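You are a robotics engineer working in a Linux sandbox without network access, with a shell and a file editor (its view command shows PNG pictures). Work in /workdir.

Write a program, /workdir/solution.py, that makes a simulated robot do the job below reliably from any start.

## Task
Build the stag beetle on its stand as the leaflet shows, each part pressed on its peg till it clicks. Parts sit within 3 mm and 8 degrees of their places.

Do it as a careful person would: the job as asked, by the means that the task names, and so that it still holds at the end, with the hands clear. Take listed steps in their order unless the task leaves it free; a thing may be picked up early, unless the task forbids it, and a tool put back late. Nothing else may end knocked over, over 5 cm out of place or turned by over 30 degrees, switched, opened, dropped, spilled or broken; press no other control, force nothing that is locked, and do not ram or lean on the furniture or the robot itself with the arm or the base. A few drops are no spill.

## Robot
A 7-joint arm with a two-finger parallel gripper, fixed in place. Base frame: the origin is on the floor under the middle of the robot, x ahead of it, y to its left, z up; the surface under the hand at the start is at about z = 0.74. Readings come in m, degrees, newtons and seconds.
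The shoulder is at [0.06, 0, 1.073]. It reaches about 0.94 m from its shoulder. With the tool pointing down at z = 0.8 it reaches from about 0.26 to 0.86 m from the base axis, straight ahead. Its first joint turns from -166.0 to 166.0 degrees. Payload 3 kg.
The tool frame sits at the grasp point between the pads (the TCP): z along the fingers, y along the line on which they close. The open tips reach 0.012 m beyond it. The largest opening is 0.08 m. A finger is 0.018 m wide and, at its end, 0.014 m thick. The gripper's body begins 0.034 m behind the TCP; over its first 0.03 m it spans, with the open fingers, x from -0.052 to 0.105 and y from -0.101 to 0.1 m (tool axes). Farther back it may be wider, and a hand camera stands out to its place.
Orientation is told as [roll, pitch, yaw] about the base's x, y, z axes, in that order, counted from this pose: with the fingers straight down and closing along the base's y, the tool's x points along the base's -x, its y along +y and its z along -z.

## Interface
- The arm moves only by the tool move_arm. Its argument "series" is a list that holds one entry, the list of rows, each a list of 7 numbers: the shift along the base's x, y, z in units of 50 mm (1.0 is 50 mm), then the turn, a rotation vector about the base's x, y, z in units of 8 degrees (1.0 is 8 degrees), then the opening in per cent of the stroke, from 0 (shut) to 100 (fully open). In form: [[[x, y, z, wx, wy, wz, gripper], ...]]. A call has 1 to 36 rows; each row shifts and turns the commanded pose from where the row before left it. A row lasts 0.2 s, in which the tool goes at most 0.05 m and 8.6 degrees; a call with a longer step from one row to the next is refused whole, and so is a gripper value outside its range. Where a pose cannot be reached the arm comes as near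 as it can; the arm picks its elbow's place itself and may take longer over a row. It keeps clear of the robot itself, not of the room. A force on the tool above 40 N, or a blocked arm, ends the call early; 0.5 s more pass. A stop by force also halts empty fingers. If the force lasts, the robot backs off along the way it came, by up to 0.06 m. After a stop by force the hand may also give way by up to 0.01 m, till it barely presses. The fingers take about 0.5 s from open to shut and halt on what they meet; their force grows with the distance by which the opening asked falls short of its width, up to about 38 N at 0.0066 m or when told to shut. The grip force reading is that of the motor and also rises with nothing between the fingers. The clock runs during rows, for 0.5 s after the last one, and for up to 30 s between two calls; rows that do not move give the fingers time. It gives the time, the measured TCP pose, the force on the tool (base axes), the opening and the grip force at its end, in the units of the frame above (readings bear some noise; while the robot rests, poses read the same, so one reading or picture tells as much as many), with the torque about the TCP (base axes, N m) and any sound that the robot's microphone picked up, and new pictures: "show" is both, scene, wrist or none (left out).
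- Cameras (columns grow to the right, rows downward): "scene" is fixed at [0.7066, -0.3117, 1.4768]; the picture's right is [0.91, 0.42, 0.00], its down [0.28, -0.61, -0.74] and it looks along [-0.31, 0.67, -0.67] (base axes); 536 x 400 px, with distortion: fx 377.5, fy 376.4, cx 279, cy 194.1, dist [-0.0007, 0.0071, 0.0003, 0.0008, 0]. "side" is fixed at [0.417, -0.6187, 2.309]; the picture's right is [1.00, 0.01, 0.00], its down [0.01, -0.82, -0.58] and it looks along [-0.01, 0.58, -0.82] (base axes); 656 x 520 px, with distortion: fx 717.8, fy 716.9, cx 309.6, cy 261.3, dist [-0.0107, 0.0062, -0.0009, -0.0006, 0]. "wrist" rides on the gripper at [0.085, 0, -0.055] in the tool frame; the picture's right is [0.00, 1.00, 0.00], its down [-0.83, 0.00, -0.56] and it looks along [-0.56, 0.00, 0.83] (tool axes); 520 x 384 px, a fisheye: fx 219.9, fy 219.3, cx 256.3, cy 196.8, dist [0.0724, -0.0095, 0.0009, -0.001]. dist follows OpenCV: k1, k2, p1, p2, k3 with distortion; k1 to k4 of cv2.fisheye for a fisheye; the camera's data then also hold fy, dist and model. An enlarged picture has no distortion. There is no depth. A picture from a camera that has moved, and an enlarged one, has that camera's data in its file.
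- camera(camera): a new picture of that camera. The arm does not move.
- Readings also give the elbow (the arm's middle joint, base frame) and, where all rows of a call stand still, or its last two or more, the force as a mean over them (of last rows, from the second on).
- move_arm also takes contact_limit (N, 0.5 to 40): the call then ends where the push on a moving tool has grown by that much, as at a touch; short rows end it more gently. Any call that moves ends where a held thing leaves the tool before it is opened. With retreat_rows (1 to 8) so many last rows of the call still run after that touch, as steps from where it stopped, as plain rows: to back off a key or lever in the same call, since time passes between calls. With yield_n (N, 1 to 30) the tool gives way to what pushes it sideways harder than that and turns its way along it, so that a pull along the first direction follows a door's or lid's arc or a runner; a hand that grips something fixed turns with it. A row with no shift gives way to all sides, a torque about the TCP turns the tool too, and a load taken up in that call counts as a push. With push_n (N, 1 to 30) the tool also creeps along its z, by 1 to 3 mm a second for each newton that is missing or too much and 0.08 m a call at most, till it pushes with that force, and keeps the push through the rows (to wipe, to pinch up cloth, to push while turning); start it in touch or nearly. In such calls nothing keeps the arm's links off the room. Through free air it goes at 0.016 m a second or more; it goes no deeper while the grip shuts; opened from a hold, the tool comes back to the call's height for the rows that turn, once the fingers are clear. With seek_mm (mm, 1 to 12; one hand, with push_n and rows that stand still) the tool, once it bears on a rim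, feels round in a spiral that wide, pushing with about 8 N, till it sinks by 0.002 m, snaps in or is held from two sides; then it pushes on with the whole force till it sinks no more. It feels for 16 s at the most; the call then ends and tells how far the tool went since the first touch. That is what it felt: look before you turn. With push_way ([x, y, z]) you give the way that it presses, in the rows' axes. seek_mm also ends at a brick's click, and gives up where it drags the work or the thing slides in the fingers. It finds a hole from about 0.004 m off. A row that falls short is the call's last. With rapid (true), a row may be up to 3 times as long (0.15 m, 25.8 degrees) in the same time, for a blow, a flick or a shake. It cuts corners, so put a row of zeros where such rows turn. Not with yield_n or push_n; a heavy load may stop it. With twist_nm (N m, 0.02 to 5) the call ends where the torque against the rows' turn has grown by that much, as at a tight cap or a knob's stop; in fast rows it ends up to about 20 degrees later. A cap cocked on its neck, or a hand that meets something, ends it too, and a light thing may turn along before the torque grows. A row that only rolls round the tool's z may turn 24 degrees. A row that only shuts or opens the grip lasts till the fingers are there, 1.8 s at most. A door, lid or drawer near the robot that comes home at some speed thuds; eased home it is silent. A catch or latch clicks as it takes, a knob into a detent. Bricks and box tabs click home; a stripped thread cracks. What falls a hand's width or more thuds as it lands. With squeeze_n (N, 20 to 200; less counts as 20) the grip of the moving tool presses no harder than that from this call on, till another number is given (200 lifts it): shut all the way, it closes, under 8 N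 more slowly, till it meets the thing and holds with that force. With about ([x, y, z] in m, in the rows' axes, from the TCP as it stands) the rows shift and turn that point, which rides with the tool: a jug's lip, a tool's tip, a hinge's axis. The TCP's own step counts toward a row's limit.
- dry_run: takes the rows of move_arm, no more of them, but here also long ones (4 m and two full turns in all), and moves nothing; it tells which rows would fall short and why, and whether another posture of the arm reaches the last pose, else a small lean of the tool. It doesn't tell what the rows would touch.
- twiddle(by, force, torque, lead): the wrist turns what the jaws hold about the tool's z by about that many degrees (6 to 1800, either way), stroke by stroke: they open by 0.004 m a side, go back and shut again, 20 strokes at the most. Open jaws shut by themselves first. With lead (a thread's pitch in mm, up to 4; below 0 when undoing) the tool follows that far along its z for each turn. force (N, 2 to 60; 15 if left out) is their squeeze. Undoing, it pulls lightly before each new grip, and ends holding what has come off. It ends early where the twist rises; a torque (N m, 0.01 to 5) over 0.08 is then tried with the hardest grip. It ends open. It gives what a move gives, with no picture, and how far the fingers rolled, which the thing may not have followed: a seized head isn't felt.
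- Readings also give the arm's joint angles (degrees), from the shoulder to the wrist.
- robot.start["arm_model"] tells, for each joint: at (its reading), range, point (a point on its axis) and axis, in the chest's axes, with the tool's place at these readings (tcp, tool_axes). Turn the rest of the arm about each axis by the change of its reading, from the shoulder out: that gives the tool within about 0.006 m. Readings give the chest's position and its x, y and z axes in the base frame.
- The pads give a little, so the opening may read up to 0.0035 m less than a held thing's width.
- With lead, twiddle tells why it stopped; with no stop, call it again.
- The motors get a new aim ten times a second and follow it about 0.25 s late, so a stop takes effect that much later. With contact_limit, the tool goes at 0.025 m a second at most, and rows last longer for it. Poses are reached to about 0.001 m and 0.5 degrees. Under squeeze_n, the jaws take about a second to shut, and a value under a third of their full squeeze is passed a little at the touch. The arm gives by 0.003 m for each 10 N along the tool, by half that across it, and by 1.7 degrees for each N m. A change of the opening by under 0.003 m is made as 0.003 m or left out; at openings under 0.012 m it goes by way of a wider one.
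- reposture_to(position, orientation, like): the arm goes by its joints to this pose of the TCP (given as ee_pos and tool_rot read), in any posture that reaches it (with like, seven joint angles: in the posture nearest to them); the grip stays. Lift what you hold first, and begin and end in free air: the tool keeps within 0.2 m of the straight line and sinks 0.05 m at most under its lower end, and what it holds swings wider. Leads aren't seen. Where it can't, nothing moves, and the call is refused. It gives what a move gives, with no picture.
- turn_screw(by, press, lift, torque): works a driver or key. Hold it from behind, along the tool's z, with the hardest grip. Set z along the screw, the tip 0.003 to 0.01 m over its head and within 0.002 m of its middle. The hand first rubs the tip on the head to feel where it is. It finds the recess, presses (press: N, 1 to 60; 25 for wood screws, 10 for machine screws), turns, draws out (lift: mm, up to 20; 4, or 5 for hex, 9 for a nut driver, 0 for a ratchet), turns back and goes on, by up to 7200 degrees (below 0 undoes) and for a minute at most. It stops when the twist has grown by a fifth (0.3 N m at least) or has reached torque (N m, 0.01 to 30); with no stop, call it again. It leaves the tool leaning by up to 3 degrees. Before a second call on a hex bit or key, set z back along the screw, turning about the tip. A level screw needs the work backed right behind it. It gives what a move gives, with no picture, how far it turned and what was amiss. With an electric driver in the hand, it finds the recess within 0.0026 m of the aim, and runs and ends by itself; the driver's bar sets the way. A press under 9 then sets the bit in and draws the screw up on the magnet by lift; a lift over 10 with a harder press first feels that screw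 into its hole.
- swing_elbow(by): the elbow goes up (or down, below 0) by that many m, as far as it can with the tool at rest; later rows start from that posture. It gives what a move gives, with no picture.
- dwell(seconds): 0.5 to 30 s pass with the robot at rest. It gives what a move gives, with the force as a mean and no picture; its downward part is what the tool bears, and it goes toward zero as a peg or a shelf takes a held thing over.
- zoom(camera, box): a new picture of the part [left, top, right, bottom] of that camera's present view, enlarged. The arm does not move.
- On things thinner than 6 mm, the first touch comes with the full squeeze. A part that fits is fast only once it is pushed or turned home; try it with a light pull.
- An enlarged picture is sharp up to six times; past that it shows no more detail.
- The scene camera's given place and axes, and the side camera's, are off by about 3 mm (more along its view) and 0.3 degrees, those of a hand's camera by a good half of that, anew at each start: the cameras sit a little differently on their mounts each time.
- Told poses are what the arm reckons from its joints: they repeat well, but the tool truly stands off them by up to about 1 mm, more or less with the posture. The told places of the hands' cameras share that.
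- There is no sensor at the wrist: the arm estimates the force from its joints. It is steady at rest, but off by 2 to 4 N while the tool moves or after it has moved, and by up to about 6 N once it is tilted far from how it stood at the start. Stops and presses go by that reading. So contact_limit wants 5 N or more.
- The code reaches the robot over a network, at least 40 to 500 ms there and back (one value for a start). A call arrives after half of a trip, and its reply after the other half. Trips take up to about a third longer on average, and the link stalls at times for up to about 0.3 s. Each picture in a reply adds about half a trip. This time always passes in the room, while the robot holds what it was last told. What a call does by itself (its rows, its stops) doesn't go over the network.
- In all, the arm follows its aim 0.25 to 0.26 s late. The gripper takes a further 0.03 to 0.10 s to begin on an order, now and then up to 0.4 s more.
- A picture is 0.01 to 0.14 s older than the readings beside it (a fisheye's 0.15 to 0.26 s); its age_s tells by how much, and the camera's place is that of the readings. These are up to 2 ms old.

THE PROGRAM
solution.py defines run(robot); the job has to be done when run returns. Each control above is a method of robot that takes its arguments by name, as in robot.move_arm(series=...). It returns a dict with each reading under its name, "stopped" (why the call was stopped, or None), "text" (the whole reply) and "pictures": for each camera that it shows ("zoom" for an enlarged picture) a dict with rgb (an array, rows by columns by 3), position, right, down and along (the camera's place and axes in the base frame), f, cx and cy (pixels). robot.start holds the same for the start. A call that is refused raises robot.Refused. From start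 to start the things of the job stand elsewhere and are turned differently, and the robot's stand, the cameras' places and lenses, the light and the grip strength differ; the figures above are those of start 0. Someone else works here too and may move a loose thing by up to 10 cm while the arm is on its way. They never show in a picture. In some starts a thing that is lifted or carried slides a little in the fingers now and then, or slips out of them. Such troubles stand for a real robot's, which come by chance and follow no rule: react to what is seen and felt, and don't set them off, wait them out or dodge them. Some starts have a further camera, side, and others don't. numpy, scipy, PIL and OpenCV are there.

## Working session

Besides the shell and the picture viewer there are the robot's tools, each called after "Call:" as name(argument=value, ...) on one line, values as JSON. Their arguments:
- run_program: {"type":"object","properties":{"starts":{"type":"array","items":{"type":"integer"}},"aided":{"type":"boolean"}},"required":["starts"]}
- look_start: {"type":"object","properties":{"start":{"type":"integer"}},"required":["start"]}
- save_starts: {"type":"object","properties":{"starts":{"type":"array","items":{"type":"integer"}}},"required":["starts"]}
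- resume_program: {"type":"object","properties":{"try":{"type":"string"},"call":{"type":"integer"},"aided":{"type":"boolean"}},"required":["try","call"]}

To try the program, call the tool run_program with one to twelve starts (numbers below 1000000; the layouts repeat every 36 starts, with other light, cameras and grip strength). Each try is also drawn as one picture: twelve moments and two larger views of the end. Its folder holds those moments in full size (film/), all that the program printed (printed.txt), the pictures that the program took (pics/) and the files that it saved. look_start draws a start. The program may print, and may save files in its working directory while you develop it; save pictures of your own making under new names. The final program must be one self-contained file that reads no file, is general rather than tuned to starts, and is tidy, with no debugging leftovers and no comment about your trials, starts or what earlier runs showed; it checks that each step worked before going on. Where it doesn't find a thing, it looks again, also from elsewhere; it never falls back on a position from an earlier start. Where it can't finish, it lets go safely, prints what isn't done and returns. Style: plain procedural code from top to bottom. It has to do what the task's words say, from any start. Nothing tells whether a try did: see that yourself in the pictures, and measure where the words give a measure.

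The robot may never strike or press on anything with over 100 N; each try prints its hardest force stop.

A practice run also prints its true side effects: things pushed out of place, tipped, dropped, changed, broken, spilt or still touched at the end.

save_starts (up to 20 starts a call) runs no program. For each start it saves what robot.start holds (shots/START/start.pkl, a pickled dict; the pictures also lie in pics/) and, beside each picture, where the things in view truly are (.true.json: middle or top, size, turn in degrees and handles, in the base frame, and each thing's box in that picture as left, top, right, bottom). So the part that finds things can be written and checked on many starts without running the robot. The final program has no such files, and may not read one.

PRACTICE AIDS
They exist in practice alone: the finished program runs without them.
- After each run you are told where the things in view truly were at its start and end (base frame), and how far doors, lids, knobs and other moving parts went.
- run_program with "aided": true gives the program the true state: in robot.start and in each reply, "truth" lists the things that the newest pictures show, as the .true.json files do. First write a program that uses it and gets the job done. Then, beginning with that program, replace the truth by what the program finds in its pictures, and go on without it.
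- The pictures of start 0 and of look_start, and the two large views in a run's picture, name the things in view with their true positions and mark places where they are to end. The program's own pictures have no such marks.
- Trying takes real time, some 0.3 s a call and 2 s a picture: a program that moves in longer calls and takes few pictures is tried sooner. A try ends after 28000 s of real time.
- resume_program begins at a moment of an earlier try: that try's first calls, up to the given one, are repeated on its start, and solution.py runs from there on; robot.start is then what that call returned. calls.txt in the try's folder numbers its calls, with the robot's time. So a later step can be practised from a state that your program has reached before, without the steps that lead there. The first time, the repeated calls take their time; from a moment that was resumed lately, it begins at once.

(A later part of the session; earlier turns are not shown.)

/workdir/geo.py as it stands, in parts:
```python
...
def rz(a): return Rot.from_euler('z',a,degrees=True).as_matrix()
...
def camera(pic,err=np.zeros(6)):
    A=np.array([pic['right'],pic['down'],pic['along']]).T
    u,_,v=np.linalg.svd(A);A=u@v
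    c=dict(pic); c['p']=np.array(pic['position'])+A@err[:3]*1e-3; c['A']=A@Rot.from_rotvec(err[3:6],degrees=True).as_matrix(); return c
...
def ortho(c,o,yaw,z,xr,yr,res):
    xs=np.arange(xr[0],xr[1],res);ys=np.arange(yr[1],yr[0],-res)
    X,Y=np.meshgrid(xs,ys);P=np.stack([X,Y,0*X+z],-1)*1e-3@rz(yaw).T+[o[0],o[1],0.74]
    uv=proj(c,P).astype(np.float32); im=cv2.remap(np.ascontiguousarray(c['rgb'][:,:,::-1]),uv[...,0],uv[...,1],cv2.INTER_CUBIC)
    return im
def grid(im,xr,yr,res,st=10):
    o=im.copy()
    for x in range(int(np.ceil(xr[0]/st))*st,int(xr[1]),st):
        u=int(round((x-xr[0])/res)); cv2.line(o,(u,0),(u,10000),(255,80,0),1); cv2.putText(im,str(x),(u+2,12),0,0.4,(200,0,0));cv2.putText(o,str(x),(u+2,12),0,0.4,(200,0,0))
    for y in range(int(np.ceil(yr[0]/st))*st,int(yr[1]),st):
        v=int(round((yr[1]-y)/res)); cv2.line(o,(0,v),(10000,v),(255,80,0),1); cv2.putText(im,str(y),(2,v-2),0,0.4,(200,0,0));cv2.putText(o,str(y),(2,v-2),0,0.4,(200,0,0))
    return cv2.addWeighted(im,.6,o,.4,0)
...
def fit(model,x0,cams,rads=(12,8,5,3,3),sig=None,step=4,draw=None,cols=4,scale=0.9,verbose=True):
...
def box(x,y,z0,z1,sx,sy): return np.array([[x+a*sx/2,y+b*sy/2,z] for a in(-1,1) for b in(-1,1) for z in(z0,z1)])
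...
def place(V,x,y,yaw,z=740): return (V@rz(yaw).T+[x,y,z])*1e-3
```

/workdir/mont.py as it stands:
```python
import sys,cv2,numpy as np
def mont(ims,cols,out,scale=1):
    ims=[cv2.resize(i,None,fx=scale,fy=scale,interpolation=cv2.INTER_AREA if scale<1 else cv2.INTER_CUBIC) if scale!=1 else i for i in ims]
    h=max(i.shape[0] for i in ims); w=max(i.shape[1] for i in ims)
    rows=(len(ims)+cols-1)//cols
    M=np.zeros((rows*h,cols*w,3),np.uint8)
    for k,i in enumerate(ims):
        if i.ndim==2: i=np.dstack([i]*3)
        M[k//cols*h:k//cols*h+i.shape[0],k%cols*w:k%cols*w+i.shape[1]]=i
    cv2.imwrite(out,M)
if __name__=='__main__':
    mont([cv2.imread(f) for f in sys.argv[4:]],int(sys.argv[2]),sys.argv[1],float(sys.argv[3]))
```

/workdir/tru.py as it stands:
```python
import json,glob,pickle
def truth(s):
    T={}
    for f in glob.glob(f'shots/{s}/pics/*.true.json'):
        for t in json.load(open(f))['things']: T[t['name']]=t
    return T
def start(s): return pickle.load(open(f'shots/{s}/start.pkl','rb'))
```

View /workdir/v/a.png

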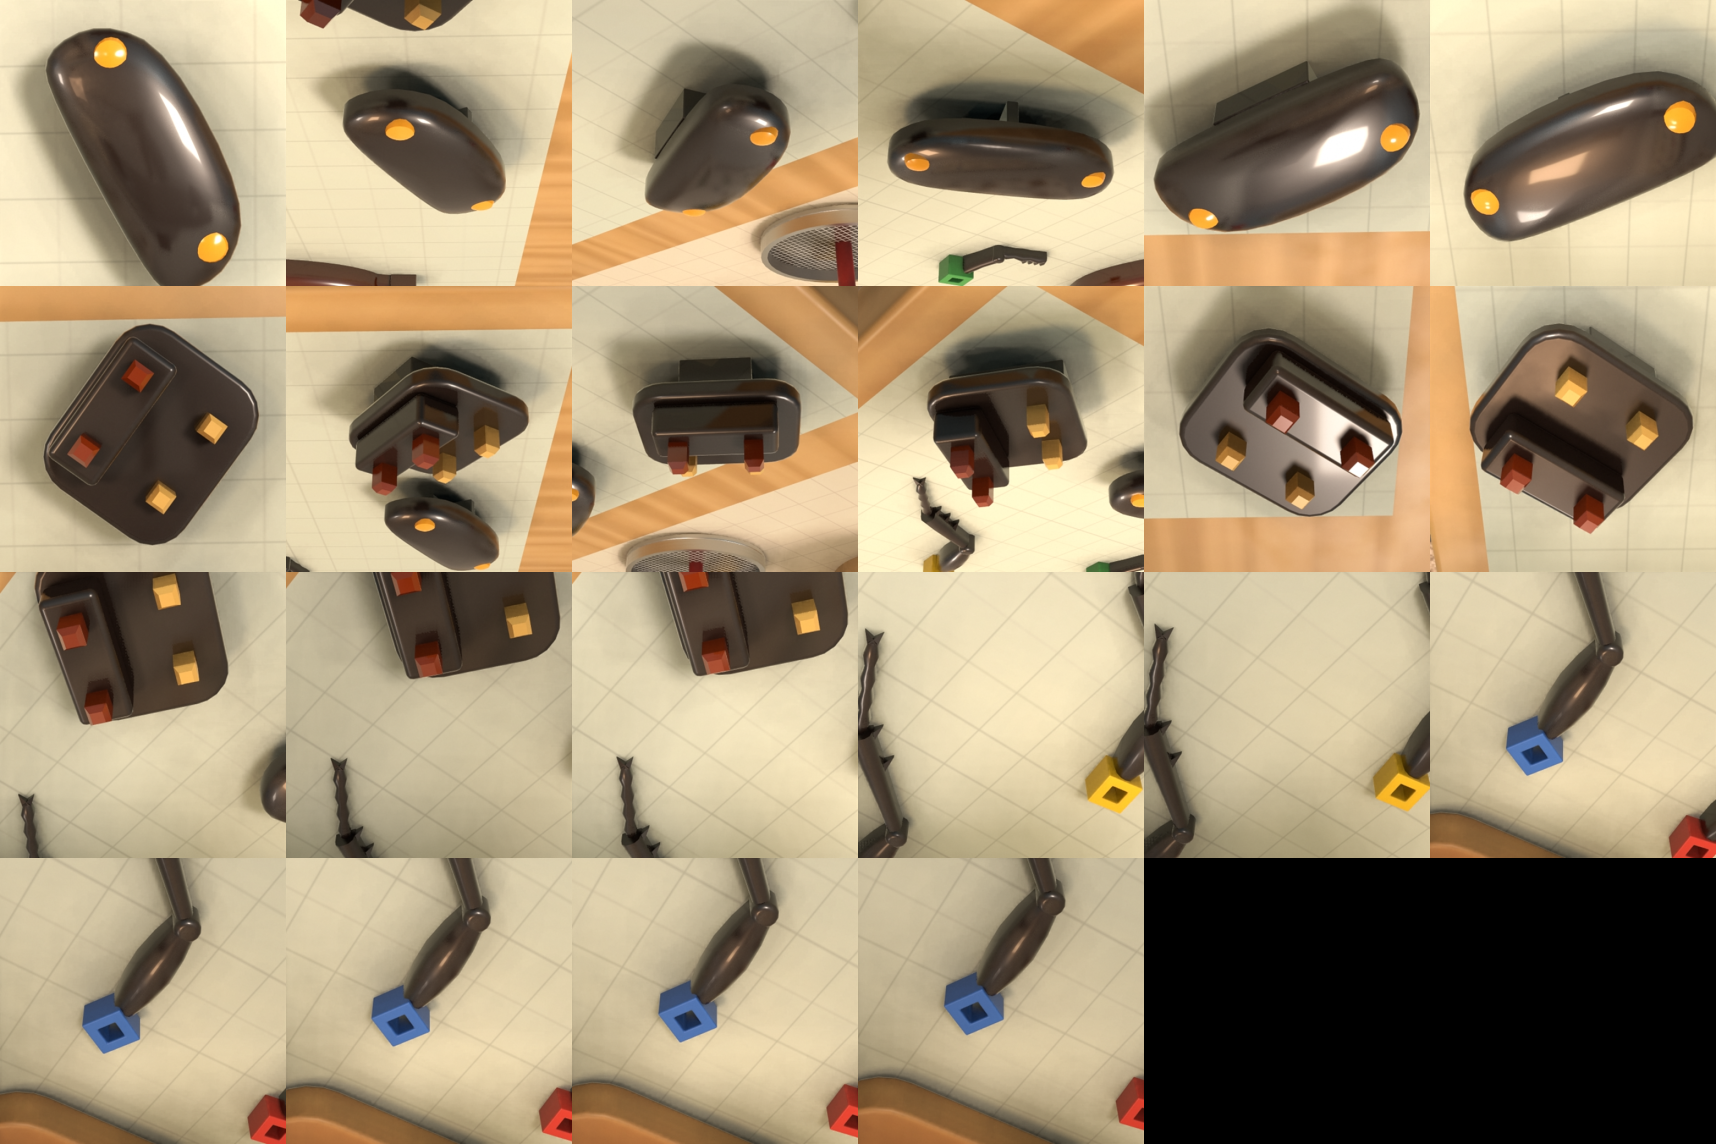

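View /workdir/v/b.png

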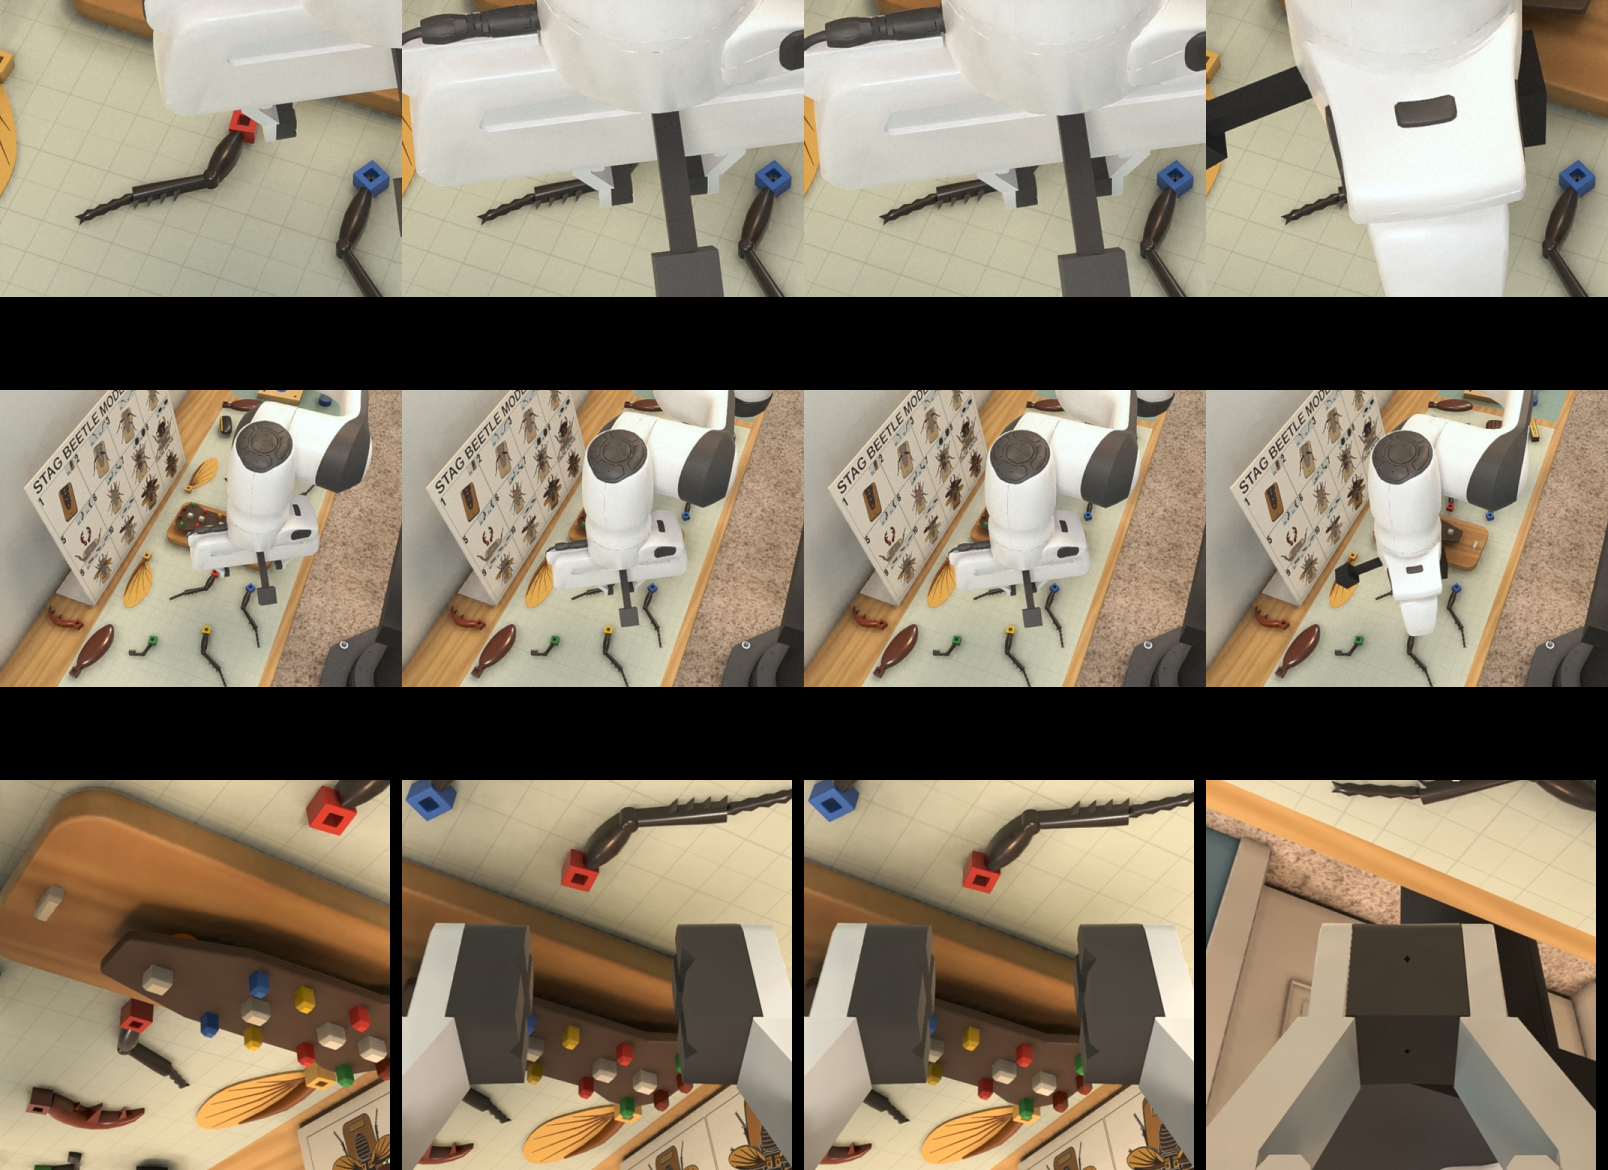

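```bash
cd /workdir; python3 - <<'E'
from geo import *
import pickle
L,T,x=pickle.load(open('cal7.pkl','rb'))
L2,T2,x2=pickle.load(open('cal7b.pkl','rb'))
def top(L,x,n,z,k=0,mirror=False):
    l=[l for l in L if l[0]==n][k]; c=camera(l[1]['pictures']['zoom'],x[:6]); t=T[n]; w,h=t['size'][0]*500+6,t['size'][1]*500+6
    im=grid(ortho(c,t['centre'],t['yaw'],z,(-w,w),(-h,h),0.2),(-w,w),(-h,h),0.2); return im
A=[top(L,x,n,6) for n in ('right front leg','right middle leg','right hind leg')]
def hs(A):
    H=max(a.shape[0] for a in A); return np.hstack([np.pad(a,((0,H-a.shape[0]),(0,4),(0,0))) for a in A])
def vs(A):
    H=max(a.shape[1] for a in A); return np.vstack([np.pad(a,((0,4),(0,H-a.shape[1]),(0,0))) for a in A])
B=[top(L,x,'left wing',2),top(L,x,'left wing case',6),top(L,x,'left feeler',6)]
C=[top(L,x,'left jaw',6),top(L,x,'beetle abdomen',16),top(L2,x2,'beetle thorax',20),top(L2,x2,'beetle head',16),top(L,x,'neck shield',18)]
cv2.imwrite('v/a.png',vs([hs(A),hs(B),hs(C)]))
from tru import *
for s in (0,5,27,31): print(start(s)['arm_model']['point'][0],start(s)['chest axes'])
for s in range(36):
    print(s,[(n,round(float(np.hypot(t['centre'][0]-0.06,t['centre'][1])),2)) for n,t in truth(s).items() if np.hypot(t['centre'][0]-0.06,t['centre'][1])>0.83],end='; ')
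E
```

```text
[0.06, 0.0, 0.0] [[1.0, 0.0, 0.0], [0.0, 1.0, 0.0], [0.0, 0.0, 1.0]]
[0.06, 0.0, 0.0] [[1.0, -0.0002, 0.0], [0.0002, 1.0, 0.0], [0.0, 0.0, 1.0]]
[0.06, 0.0, 0.0] [[1.0, 0.0, 0.0], [0.0, 1.0, 0.0], [0.0, 0.0, 1.0]]
[0.06, 0.0, 0.0] [[1.0, 0.0, 0.0], [0.0, 1.0, 0.0], [0.0, 0.0, 1.0]]
0 []; 1 []; 2 []; 3 []; 4 []; 5 []; 6 [('name plate', 0.85)]; 7 []; 8 []; 9 [('left wing case', 0.88)]; 10 [('left wing case', 0.86)]; 11 [('beetle head', 0.84)]; 12 []; 13 []; 14 []; 15 [('left wing', 0.84)]; 16 []; 17 []; 18 [('beetle head', 0.85)]; 19 [('left wing case', 0.85)]; 20 []; 21 []; 22 []; 23 [('left wing case', 0.85)]; 24 [('left wing case', 0.87)]; 25 []; 26 []; 27 [('beetle head', 0.83), ('left wing case', 0.86)]; 28 []; 29 [('left wing case', 0.83)]; 30 []; 31 [('left jaw', 0.85), ('left wing case', 0.89)]; 32 [('left wing case', 0.87)]; 33 []; 34 []; 35 [('left jaw', 0.85), ('left wing case', 0.88)]; 
```

View /workdir/v/a.png

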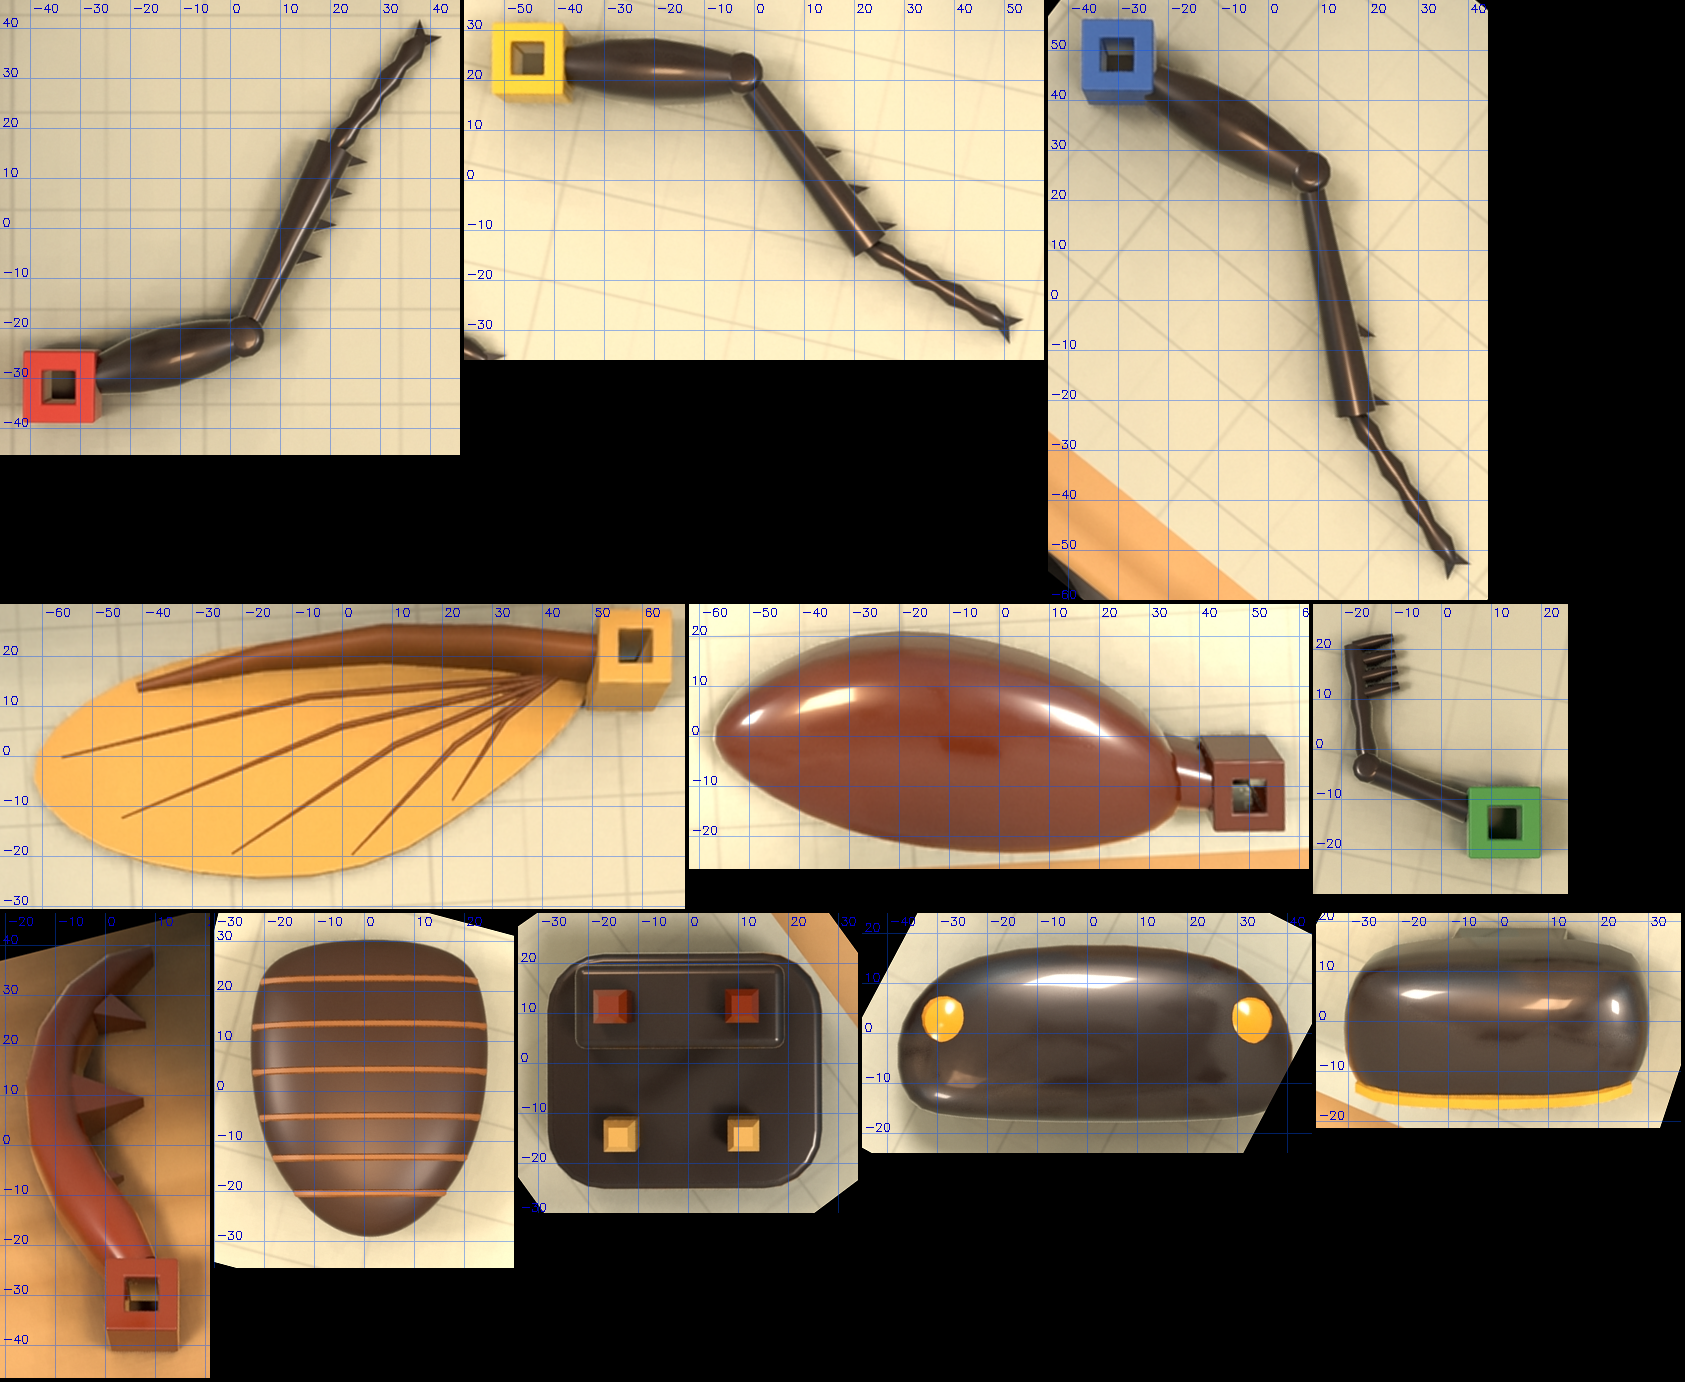

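```bash
cd /workdir; cat > prim.py <<'E'
from geo import *
def limb(st,wall=0.6):
    st=np.array(st,float).reshape(-1,4); d=np.gradient(st[:,:2],axis=0); d/=np.linalg.norm(d,axis=1)[:,None]
    a=np.radians([0,30,60,90,120,150,180]); u=np.r_[1,np.cos(a),-1]; v=np.r_[0,wall+(1-wall)*np.sin(a),0]
    rings=[np.c_[x-dy*w*u,y+dx*w*u,h*v] for (x,y,w,h),(dx,dy) in zip(st,d)]
    return [np.vstack(p) for p in zip(rings,rings[1:])]
def post(x,y,r,z0,z1,rt=None):
    a=np.radians(np.arange(0,360,30)); rt=r if rt is None else rt
    return np.vstack([np.c_[x+r*np.cos(a),y+r*np.sin(a),0*a+z0],np.c_[x+rt*np.cos(a),y+rt*np.sin(a),0*a+z1]])
def hub(s,h): return box(0,0,0,h,s,s)
def hole(s,h): return box(0,0,h,h,s,s)[::2]
def dofit(sets,n,parts,P,o,sig={},out='v/a.png',rads=(16,12,8,6,4,3,3),mirror=1,dsig=2.,cols=4,scale=0.8):
    # sets: list of (L,T,x,indices); o: origin in truth frame
    pics=[];errs=[];grp=[];p0=[]
    for g,(L,T,x,idx) in enumerate(sets):
        ls=[l for l in L if l[0]==n]
        for k in (idx if idx is not None else range(len(ls))): pics.append(ls[k][1]['pictures']['zoom']);errs.append(x[:6]);grp.append(g)
        t=T[n]; q=np.array(t['centre'])*1e3+rz(t['yaw'])@[o[0],o[1],0]; p0+=[q[0],q[1],t['yaw'],x[9]]
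    K=list(P); sh=[np.shape(P[k]) for k in K]; flat=np.concatenate([np.ravel(P[k]) for k in K]).astype(float)
    sg=np.concatenate([np.ravel(np.broadcast_to(sig.get(k,dsig),np.shape(P[k]))) for k in K])
    def unpack(v):
        d={};i=0
        for k,s in zip(K,sh):
            m=int(np.prod(s)); d[k]=v[i:i+m].reshape(s) if s else v[i]; i+=m
        return d
    m=len(p0); cache={}
    def model(x,i):
        key=x[m:].tobytes()
        if key not in cache: cache.clear(); cache[key]=parts(unpack(x[m:]))
        V=cache[key]; g=grp[i]*4
        return camera(pics[i],errs[i]),[place(v*[mirror,1,1],*x[g:g+4]) for v in V],[1]*len(V)
    x=fit(model,np.r_[p0,flat],[camera(p) for p in pics],rads=rads,sig=np.r_[[2,2,1,0.05]*len(sets),sg],step=3,draw=out,verbose=False,cols=cols,scale=scale)
    print(n,'pose',(x[:m]-p0).round(2)); r=unpack(x[m:]); print({k:np.round(v,1).tolist() for k,v in r.items()})
    return r
A=pickle.load(open('cal7.pkl','rb')); B=pickle.load(open('cal7b.pkl','rb'))
E
cat > f_legs.py <<'E'
from prim import *
def leg(p):
    return [hub(p['s'],p['h']),hole(p['hs'],p['h'])]+limb(p['fem'],p['wall'])+[post(*p['knee'][:3],0,p['knee'][3])]+limb(p['tib'],p['wall'])+limb(p['tar'],p['wall'])
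for n,o,k,t,e in (('right front leg',(-33.6,-32),(36.6,10),(54,48),(72,70)),('right middle leg',(-45.3,24),(43.5,-2.3),(68.3,-37),(96,-53)),('right hind leg',(-30.4,48.4),(39,-22.7),(47.7,-71),(67.5,-101))):
    k,t,e=map(np.array,(k,t,e))
    P=dict(s=14,h=12,hs=6.8,wall=.6,fem=[[*(k*f),w,h] for f,w,h in((.17,3.7,10),(.35,5.4,11),(.55,5.8,11.5),(.75,5,11),(.93,3.3,9))],knee=[*k,3.7,10],tib=[[*(k+(t-k)*.08),2.1,8],[*t,3.3,8]],tar=[[*t,1.6,5],[*e,1.6,4]])
    dofit([(*A,None)],n,leg,P,o,sig=dict(wall=.2,fem=[.5,.5,2,2],tib=[.5,.5,2,2],tar=[.5,.5,2,2]),out='v/%s.png'%n.split()[1],scale=.6)
def feel(p):
    return [hub(p['s'],p['h']),hole(p['hs'],p['h'])]+limb(p['fem'],p['wall'])+[post(*p['knee'][:3],0,p['knee'][3])]+limb(p['tib'],p['wall'])+limb(p['tar'],p['wall'])
P=dict(s=14,h=11,hs=6.8,wall=.7,fem=[[7,3,2.8,10],[26,10.5,2.4,9]],knee=[27.7,11.3,2.7,9],tib=[[27.8,13.5,1.7,6],[29,26,2,6]],tar=[[26,26,4.8,6],[27,36.5,4.8,6]])
dofit([(*A,None)],'left feeler',feel,P,(12.5,-14.7),mirror=-1,sig=dict(wall=.2,fem=[.5,.5,2,2],tib=[.5,.5,2,2],tar=[.5,.5,2,2]),out='v/feel.png',scale=.6)
cv2.imwrite('v/a.png',np.vstack([cv2.imread('v/%s.png'%n) for n in ('front','middle','hind','feel')]))
E
python3 f_legs.py
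```

```text
right front leg pose [ 0.66 -0.58 -0.16 -0.03]
{'s': 13.8, 'h': 10.7, 'hs': 6.6, 'wall': 0.5, 'fem': [[6.3, 1.7, 3.6, 9.8], [12.7, 3.3, 5.1, 11.8], [20.3, 5.4, 6.0, 12.4], [27.4, 7.3, 5.4, 12.0], [33.9, 9.3, 4.3, 9.5]], 'knee': [35.8, 9.7, 4.0, 8.1], 'tib': [[37.7, 13.2, 2.7, 8.0], [54.3, 47.9, 4.2, 7.2]], 'tar': [[54.1, 48.0, 2.1, 4.4], [71.8, 70.1, 2.1, 3.9]]}
right middle leg pose [-0.44 -1.06  0.15 -0.01]
{'s': 13.9, 'h': 10.2, 'hs': 6.5, 'wall': 0.6, 'fem': [[7.2, -0.5, 3.3, 10.4], [15.2, -0.8, 5.5, 10.3], [23.9, -1.3, 6.1, 10.9], [32.6, -1.8, 5.4, 10.0], [40.3, -2.2, 4.0, 8.1]], 'knee': [42.5, -1.8, 3.6, 7.3], 'tib': [[44.7, -5.3, 2.3, 6.6], [68.0, -36.8, 3.8, 6.4]], 'tar': [[68.5, -36.9, 2.0, 3.5], [96.0, -52.9, 1.9, 2.2]]}
right hind leg pose [-1.22 -0.99  0.48 -0.02]
{'s': 13.9, 'h': 9.7, 'hs': 6.6, 'wall': 0.5, 'fem': [[6.8, -4.0, 4.3, 9.7], [13.7, -7.7, 6.3, 9.8], [21.6, -12.4, 6.9, 10.8], [29.3, -17.0, 6.2, 9.8], [36.2, -21.0, 3.3, 8.6]], 'knee': [38.6, -22.1, 3.4, 7.6], 'tib': [[39.1, -26.6, 3.0, 6.5], [47.6, -70.8, 4.4, 5.6]], 'tar': [[47.9, -70.9, 1.9, 3.1], [67.5, -101.0, 1.9, 2.3]]}
left feeler pose [-0.35  0.04 -0.23 -0.02]
{'s': 14.0, 'h': 10.0, 'hs': 6.4, 'wall': 0.6, 'fem': [[7.0, 2.6, 2.9, 8.4], [25.9, 10.3, 2.4, 7.3]], 'knee': [27.4, 10.9, 2.8, 6.9], 'tib': [[27.7, 13.7, 2.0, 5.7], [29.0, 25.9, 1.9, 5.5]], 'tar': [[25.7, 25.8, 5.0, 5.9], [27.3, 36.8, 5.2, 5.0]]}
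```

View /workdir/v/a.png

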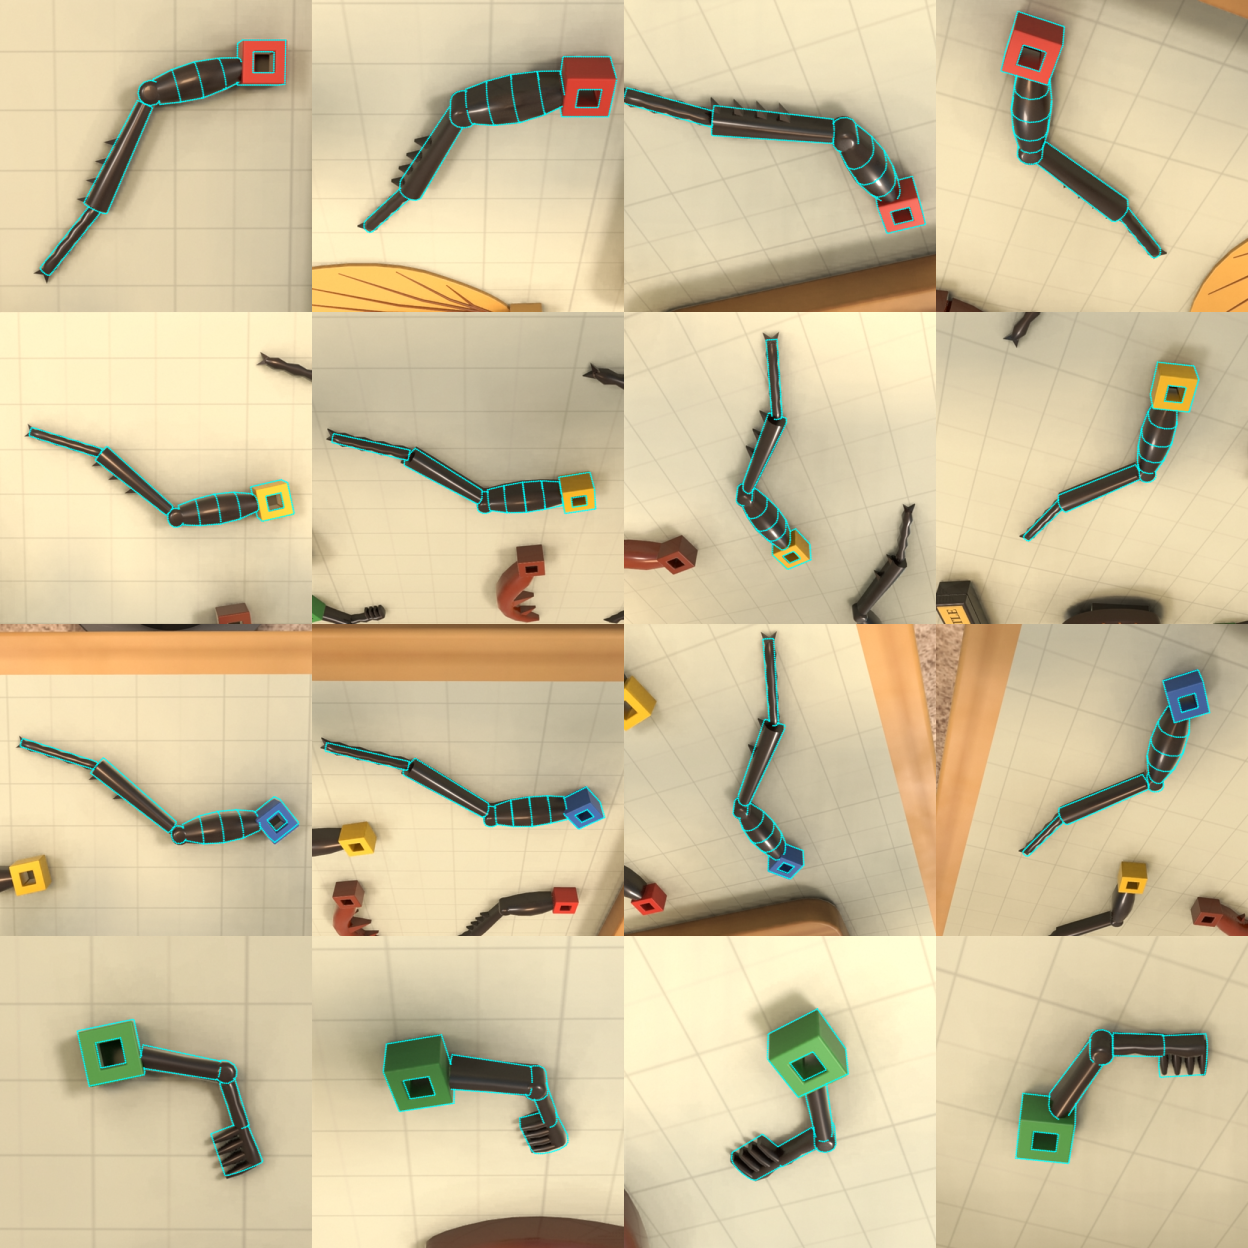

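```bash
cd /workdir; cat >> prim.py <<'E'
from scipy.interpolate import CubicSpline
def outline(pts,mirror=False,n=3):
    p=np.array(pts,float).reshape(-1,2)
    if mirror: p=np.vstack([p*np.r_[0,np.ones(len(p)-2),0][:,None]**np.array([1,0]),p[-2:0:-1]*[-1,1]])
    p=np.vstack([p,p[:1]]); return CubicSpline(np.arange(len(p)),p,bc_type='periodic')(np.arange((len(p)-1)*n)/n)
def dome(o,levels):
    c=(o.max(0)+o.min(0))/2
    return np.vstack([np.c_[c+(o-c)*k,np.full(len(o),z)] for z,k in np.reshape(levels,(-1,2))])
def rounded(x,y,sx,sy,r):
    a=np.radians(np.arange(0,91,22.5)); q=np.c_[sx/2-r+r*np.cos(a),sy/2-r+r*np.sin(a)]
    return np.vstack([q,q[::-1]*[-1,1],-q,q[::-1]*[1,-1]])+[x,y]
E
cat > f_rest.py <<'E'
from prim import *
A[2][9]=740; B[2][9]=740
import sys
S=dict(wall=.2,fem=[.7,.7,2,2],vein=[.7,.7,2,2],neck=[.3,.7,2,2],lv=[2,.1])
def jaw(p):
    return [hub(p['s'],p['h']),hole(p['hs'],p['h'])]+limb(p['fem'],p['wall'])+[post(*t[:2],0.3,0,t[2]) for t in []]
P=dict(s=14,h=11,hs=6.6,wall=.55,fem=[[2,7,4.5,11],[9,17,5.5,12],[15,29,5.5,11],[18,42,4.8,10],[16,54,4,8],[9,65,3,7],[-2,72,1,5]])
dofit([(*A,[0,1])],'left jaw',jaw,P,(7.3,-32.5),mirror=-1,sig=S,out='v/1.png',scale=.6)
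def wing(p):
    return [hub(p['s'],p['h']),hole(p['hs'],p['h'])]+limb(p['vein'],p['wall'])+[dome(outline(p['o']),[[0,1],[p['t'],1]])]
P=dict(s=14,h=11,hs=6.6,wall=.55,t=2,vein=[[7,1,3,9],[46,4,3,7],[75,1,2,5],[97,-4,1,3]],o=[[8,-5],[30,1],[60,3],[90,0],[110,-7],[118,-20],[106,-35],[76,-42],[46,-37],[22,-22]])
dofit([(*A,None)],'left wing',wing,P,(56,18),mirror=-1,sig=S,out='v/2.png',scale=.6,rads=(24,16,12,8,6,4,3,3))
def case(p):
    return [hub(p['s'],p['h']),hole(p['hs'],p['h'])]+limb(p['neck'],p['wall'])+[dome(outline(p['o']),[[0,1],[p['z'],1],*p['lv']])]
P=dict(s=14,h=11,hs=6.6,wall=.55,z=5,lv=[[10,.85],[14,.55],[16,.2]],neck=[[7,0,4,10],[16,1.5,4.5,10]],o=[[14,2],[22,14],[45,27],[72,29],[95,21],[105,10],[96,-1],[72,-10],[44,-12],[22,-8]])
dofit([(*A,None)],'left wing case',case,P,(49.5,-9.5),mirror=-1,sig=S,out='v/3.png',scale=.6,rads=(24,16,12,8,6,4,3,3))
def plate(p):
    return [box(0,0,0,p['h'],*p['s']),box(0,0,p['h']+.05,p['h']+.05,*p['l'])[::2]]
dofit([(*A,None)],'name plate',plate,dict(h=15,s=[64,18],l=[60,14.5]),(0,0),out='v/4.png',scale=.6)
cv2.imwrite('v/a.png',np.vstack([cv2.imread('v/%s.png'%n) for n in '1234']))
def abd(p):
    return [box(0,p['b'][0],0,p['z'][0],*p['b'][1:]),dome(outline(p['o'],True),[[p['z'][0],1],[p['z'][1],1],*p['lv']])]
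P=dict(b=[5,30,36],z=[8,13],lv=[[17,.88],[20.5,.6],[22,.2]],o=[[0,29.5],[16,28],[23,19],[23.5,4],[19,-13],[11,-25],[0,-29.5]])
C=pickle.load(open('cal16.pkl','rb')); C[2][9]=740
dofit([(*A,None),(*C,[0,1,2,3])],'beetle abdomen',abd,P,(0,0),sig=S,out='v/1.png',scale=.6,rads=(24,16,12,8,6,4,3,3),cols=6)
def head(p):
    return [box(0,p['b'][0],0,p['z'][0],*p['b'][1:]),dome(outline(p['o'],True),[[p['z'][0],1],[p['z'][1],1],*p['lv']])]+[post(s*p['e'][0],p['e'][1],p['e'][2],p['e'][3],p['e'][3]+p['e'][4],p['e'][2]*.5) for s in(-1,1)]
P=dict(b=[-7,28,18],z=[12,17],lv=[[20,.92],[23,.7],[24,.3]],o=[[0,18],[20,16],[34,9],[39,-3],[35,-14],[20,-17.5],[0,-18]],e=[30,3,4.3,21,3])
dofit([(*B,None)],'beetle head',head,P,(0,0),sig=S,out='v/2.png',scale=.6,rads=(24,16,12,8,6,4,3,3),cols=6)
def shield(p):
    return [box(0,p['b'][0],0,p['z'][0],*p['b'][1:]),dome(outline(p['o'],True),[[p['z'][0],1],[p['z'][1],1],*p['lv']])]
P=dict(b=[0,24,20],z=[12,19],lv=[[23,.9],[26,.65],[27,.3]],o=[[0,15.5],[18,14.5],[27,10.5],[30.5,0],[27,-12],[18,-14.5],[0,-15.5]])
dofit([(*A,None)],'neck shield',shield,P,(0,0),sig=S,out='v/3.png',scale=.6,rads=(24,16,12,8,6,4,3,3),cols=6)
def thorax(p):
    return [box(0,p['b'][0],0,p['z'][0],*p['b'][1:]),dome(rounded(0,0,*p['s']),[[p['z'][0],1],[p['z'][1]-1.2,1],[p['z'][1],.96]]),box(0,p['u'][0],p['z'][1],p['z'][2],*p['u'][1:])]+[peg(s*p[k][0],p[k][1],p['z'][j],p['ph'],6,6,1.2,2) for s in(-1,1) for k,j in (('w',1),('c',2))]
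P=dict(b=[0,24,36],z=[12,19,30],s=[56,48,13],u=[12,40,16],w=[12,-13],c=[12,12],ph=9)
dofit([(*B,None)],'beetle thorax',thorax,P,(0,0),sig=S,out='v/4.png',scale=.6,rads=(24,16,12,8,6,4,3,3),cols=6)
cv2.imwrite('v/b.png',np.vstack([cv2.imread('v/%s.png'%n)[:312] for n in '1234']))
E
python3 f_rest.py
```

```text
left jaw pose [ 0.83 -0.35  0.3   0.  ]
{'s': 13.7, 'h': 10.5, 'hs': 6.7, 'wall': 0.6, 'fem': [[1.8, 7.1, 4.9, 11.1], [8.4, 17.4, 5.9, 12.8], [15.7, 29.0, 5.5, 11.3], [18.5, 42.0, 4.4, 10.0], [16.0, 54.0, 4.4, 8.2], [9.0, 65.0, 3.6, 7.2], [-2.1, 72.3, 0.5, 5.2]]}
left wing pose [-0.72  0.35 -0.05  0.  ]
{'s': 13.9, 'h': 10.2, 'hs': 6.5, 'wall': 0.6, 't': 1.6, 'vein': [[6.8, 1.2, 3.4, 10.0], [45.9, 4.1, 2.9, 8.7], [75.0, 0.9, 2.1, 5.6], [96.9, -4.0, 1.1, 3.1]], 'o': [[7.9, -4.1], [29.9, 0.4], [59.9, 2.1], [90.6, 0.0], [109.0, -7.6], [117.7, -20.5], [105.2, -34.3], [75.7, -41.2], [46.6, -36.8], [22.6, -21.1]]}
left wing case pose [-0.26 -0.88  0.14 -0.  ]
{'s': 13.7, 'h': 10.7, 'hs': 6.5, 'wall': 0.5, 'z': 7.7, 'lv': [[10.7, 0.9], [14.0, 0.6], [16.0, 0.2]], 'neck': [[7.0, 0.2, 4.9, 10.5], [16.0, 1.7, 5.9, 10.5]], 'o': [[12.0, 0.8], [22.1, 14.6], [44.9, 25.0], [72.2, 28.4], [94.4, 21.5], [105.2, 10.6], [95.1, -0.6], [72.4, -9.5], [44.2, -12.2], [20.5, -9.1]]}
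name plate pose [ 0.53 -0.63  0.53 -0.08]
{'h': 15.1, 's': [63.3, 17.8], 'l': [60.1, 14.2]}
beetle abdomen pose [ 0.51 -1.1  -0.17 -0.07  0.38  1.15 -0.1   0.07]
{'b': [5.1, 29.4, 33.3], 'z': [8.8, 15.3], 'lv': [[18.2, 0.9], [20.5, 0.6], [22.0, 0.2]], 'o': [[0.0, 30.2], [16.8, 27.4], [23.1, 18.6], [23.9, 3.4], [20.1, -13.0], [11.0, -25.1], [0.0, -29.7]]}
beetle head pose [ 0.91  0.74 -0.25  0.01]
{'b': [-8.7, 24.9, 16.3], 'z': [11.5, 20.0], 'lv': [[21.0, 1.0], [23.4, 0.7], [24.0, 0.3]], 'o': [[0.0, 17.2], [21.0, 15.3], [33.1, 8.7], [38.5, -2.0], [35.5, -13.6], [21.2, -15.8], [0.0, -17.3]], 'e': [29.3, 2.9, 4.7, 22.2, 1.5]}
neck shield pose [-0.21 -0.55 -0.11  0.02]
{'b': [1.3, 23.7, 20.7], 'z': [11.2, 18.7], 'lv': [[26.1, 0.8], [26.0, 0.6], [27.0, 0.3]], 'o': [[0.0, 15.8], [17.6, 12.9], [27.4, 9.6], [30.4, -1.2], [27.9, -11.4], [19.7, -13.8], [0.0, -14.4]]}
beetle thorax pose [1.68 0.78 0.21 0.  ]
{'b': [-0.8, 21.5, 39.4], 'z': [12.6, 19.4, 29.5], 's': [55.4, 47.4, 11.3], 'u': [13.0, 39.8, 16.2], 'w': [12.0, -12.0], 'c': [11.9, 13.3], 'ph': 9.5}
```

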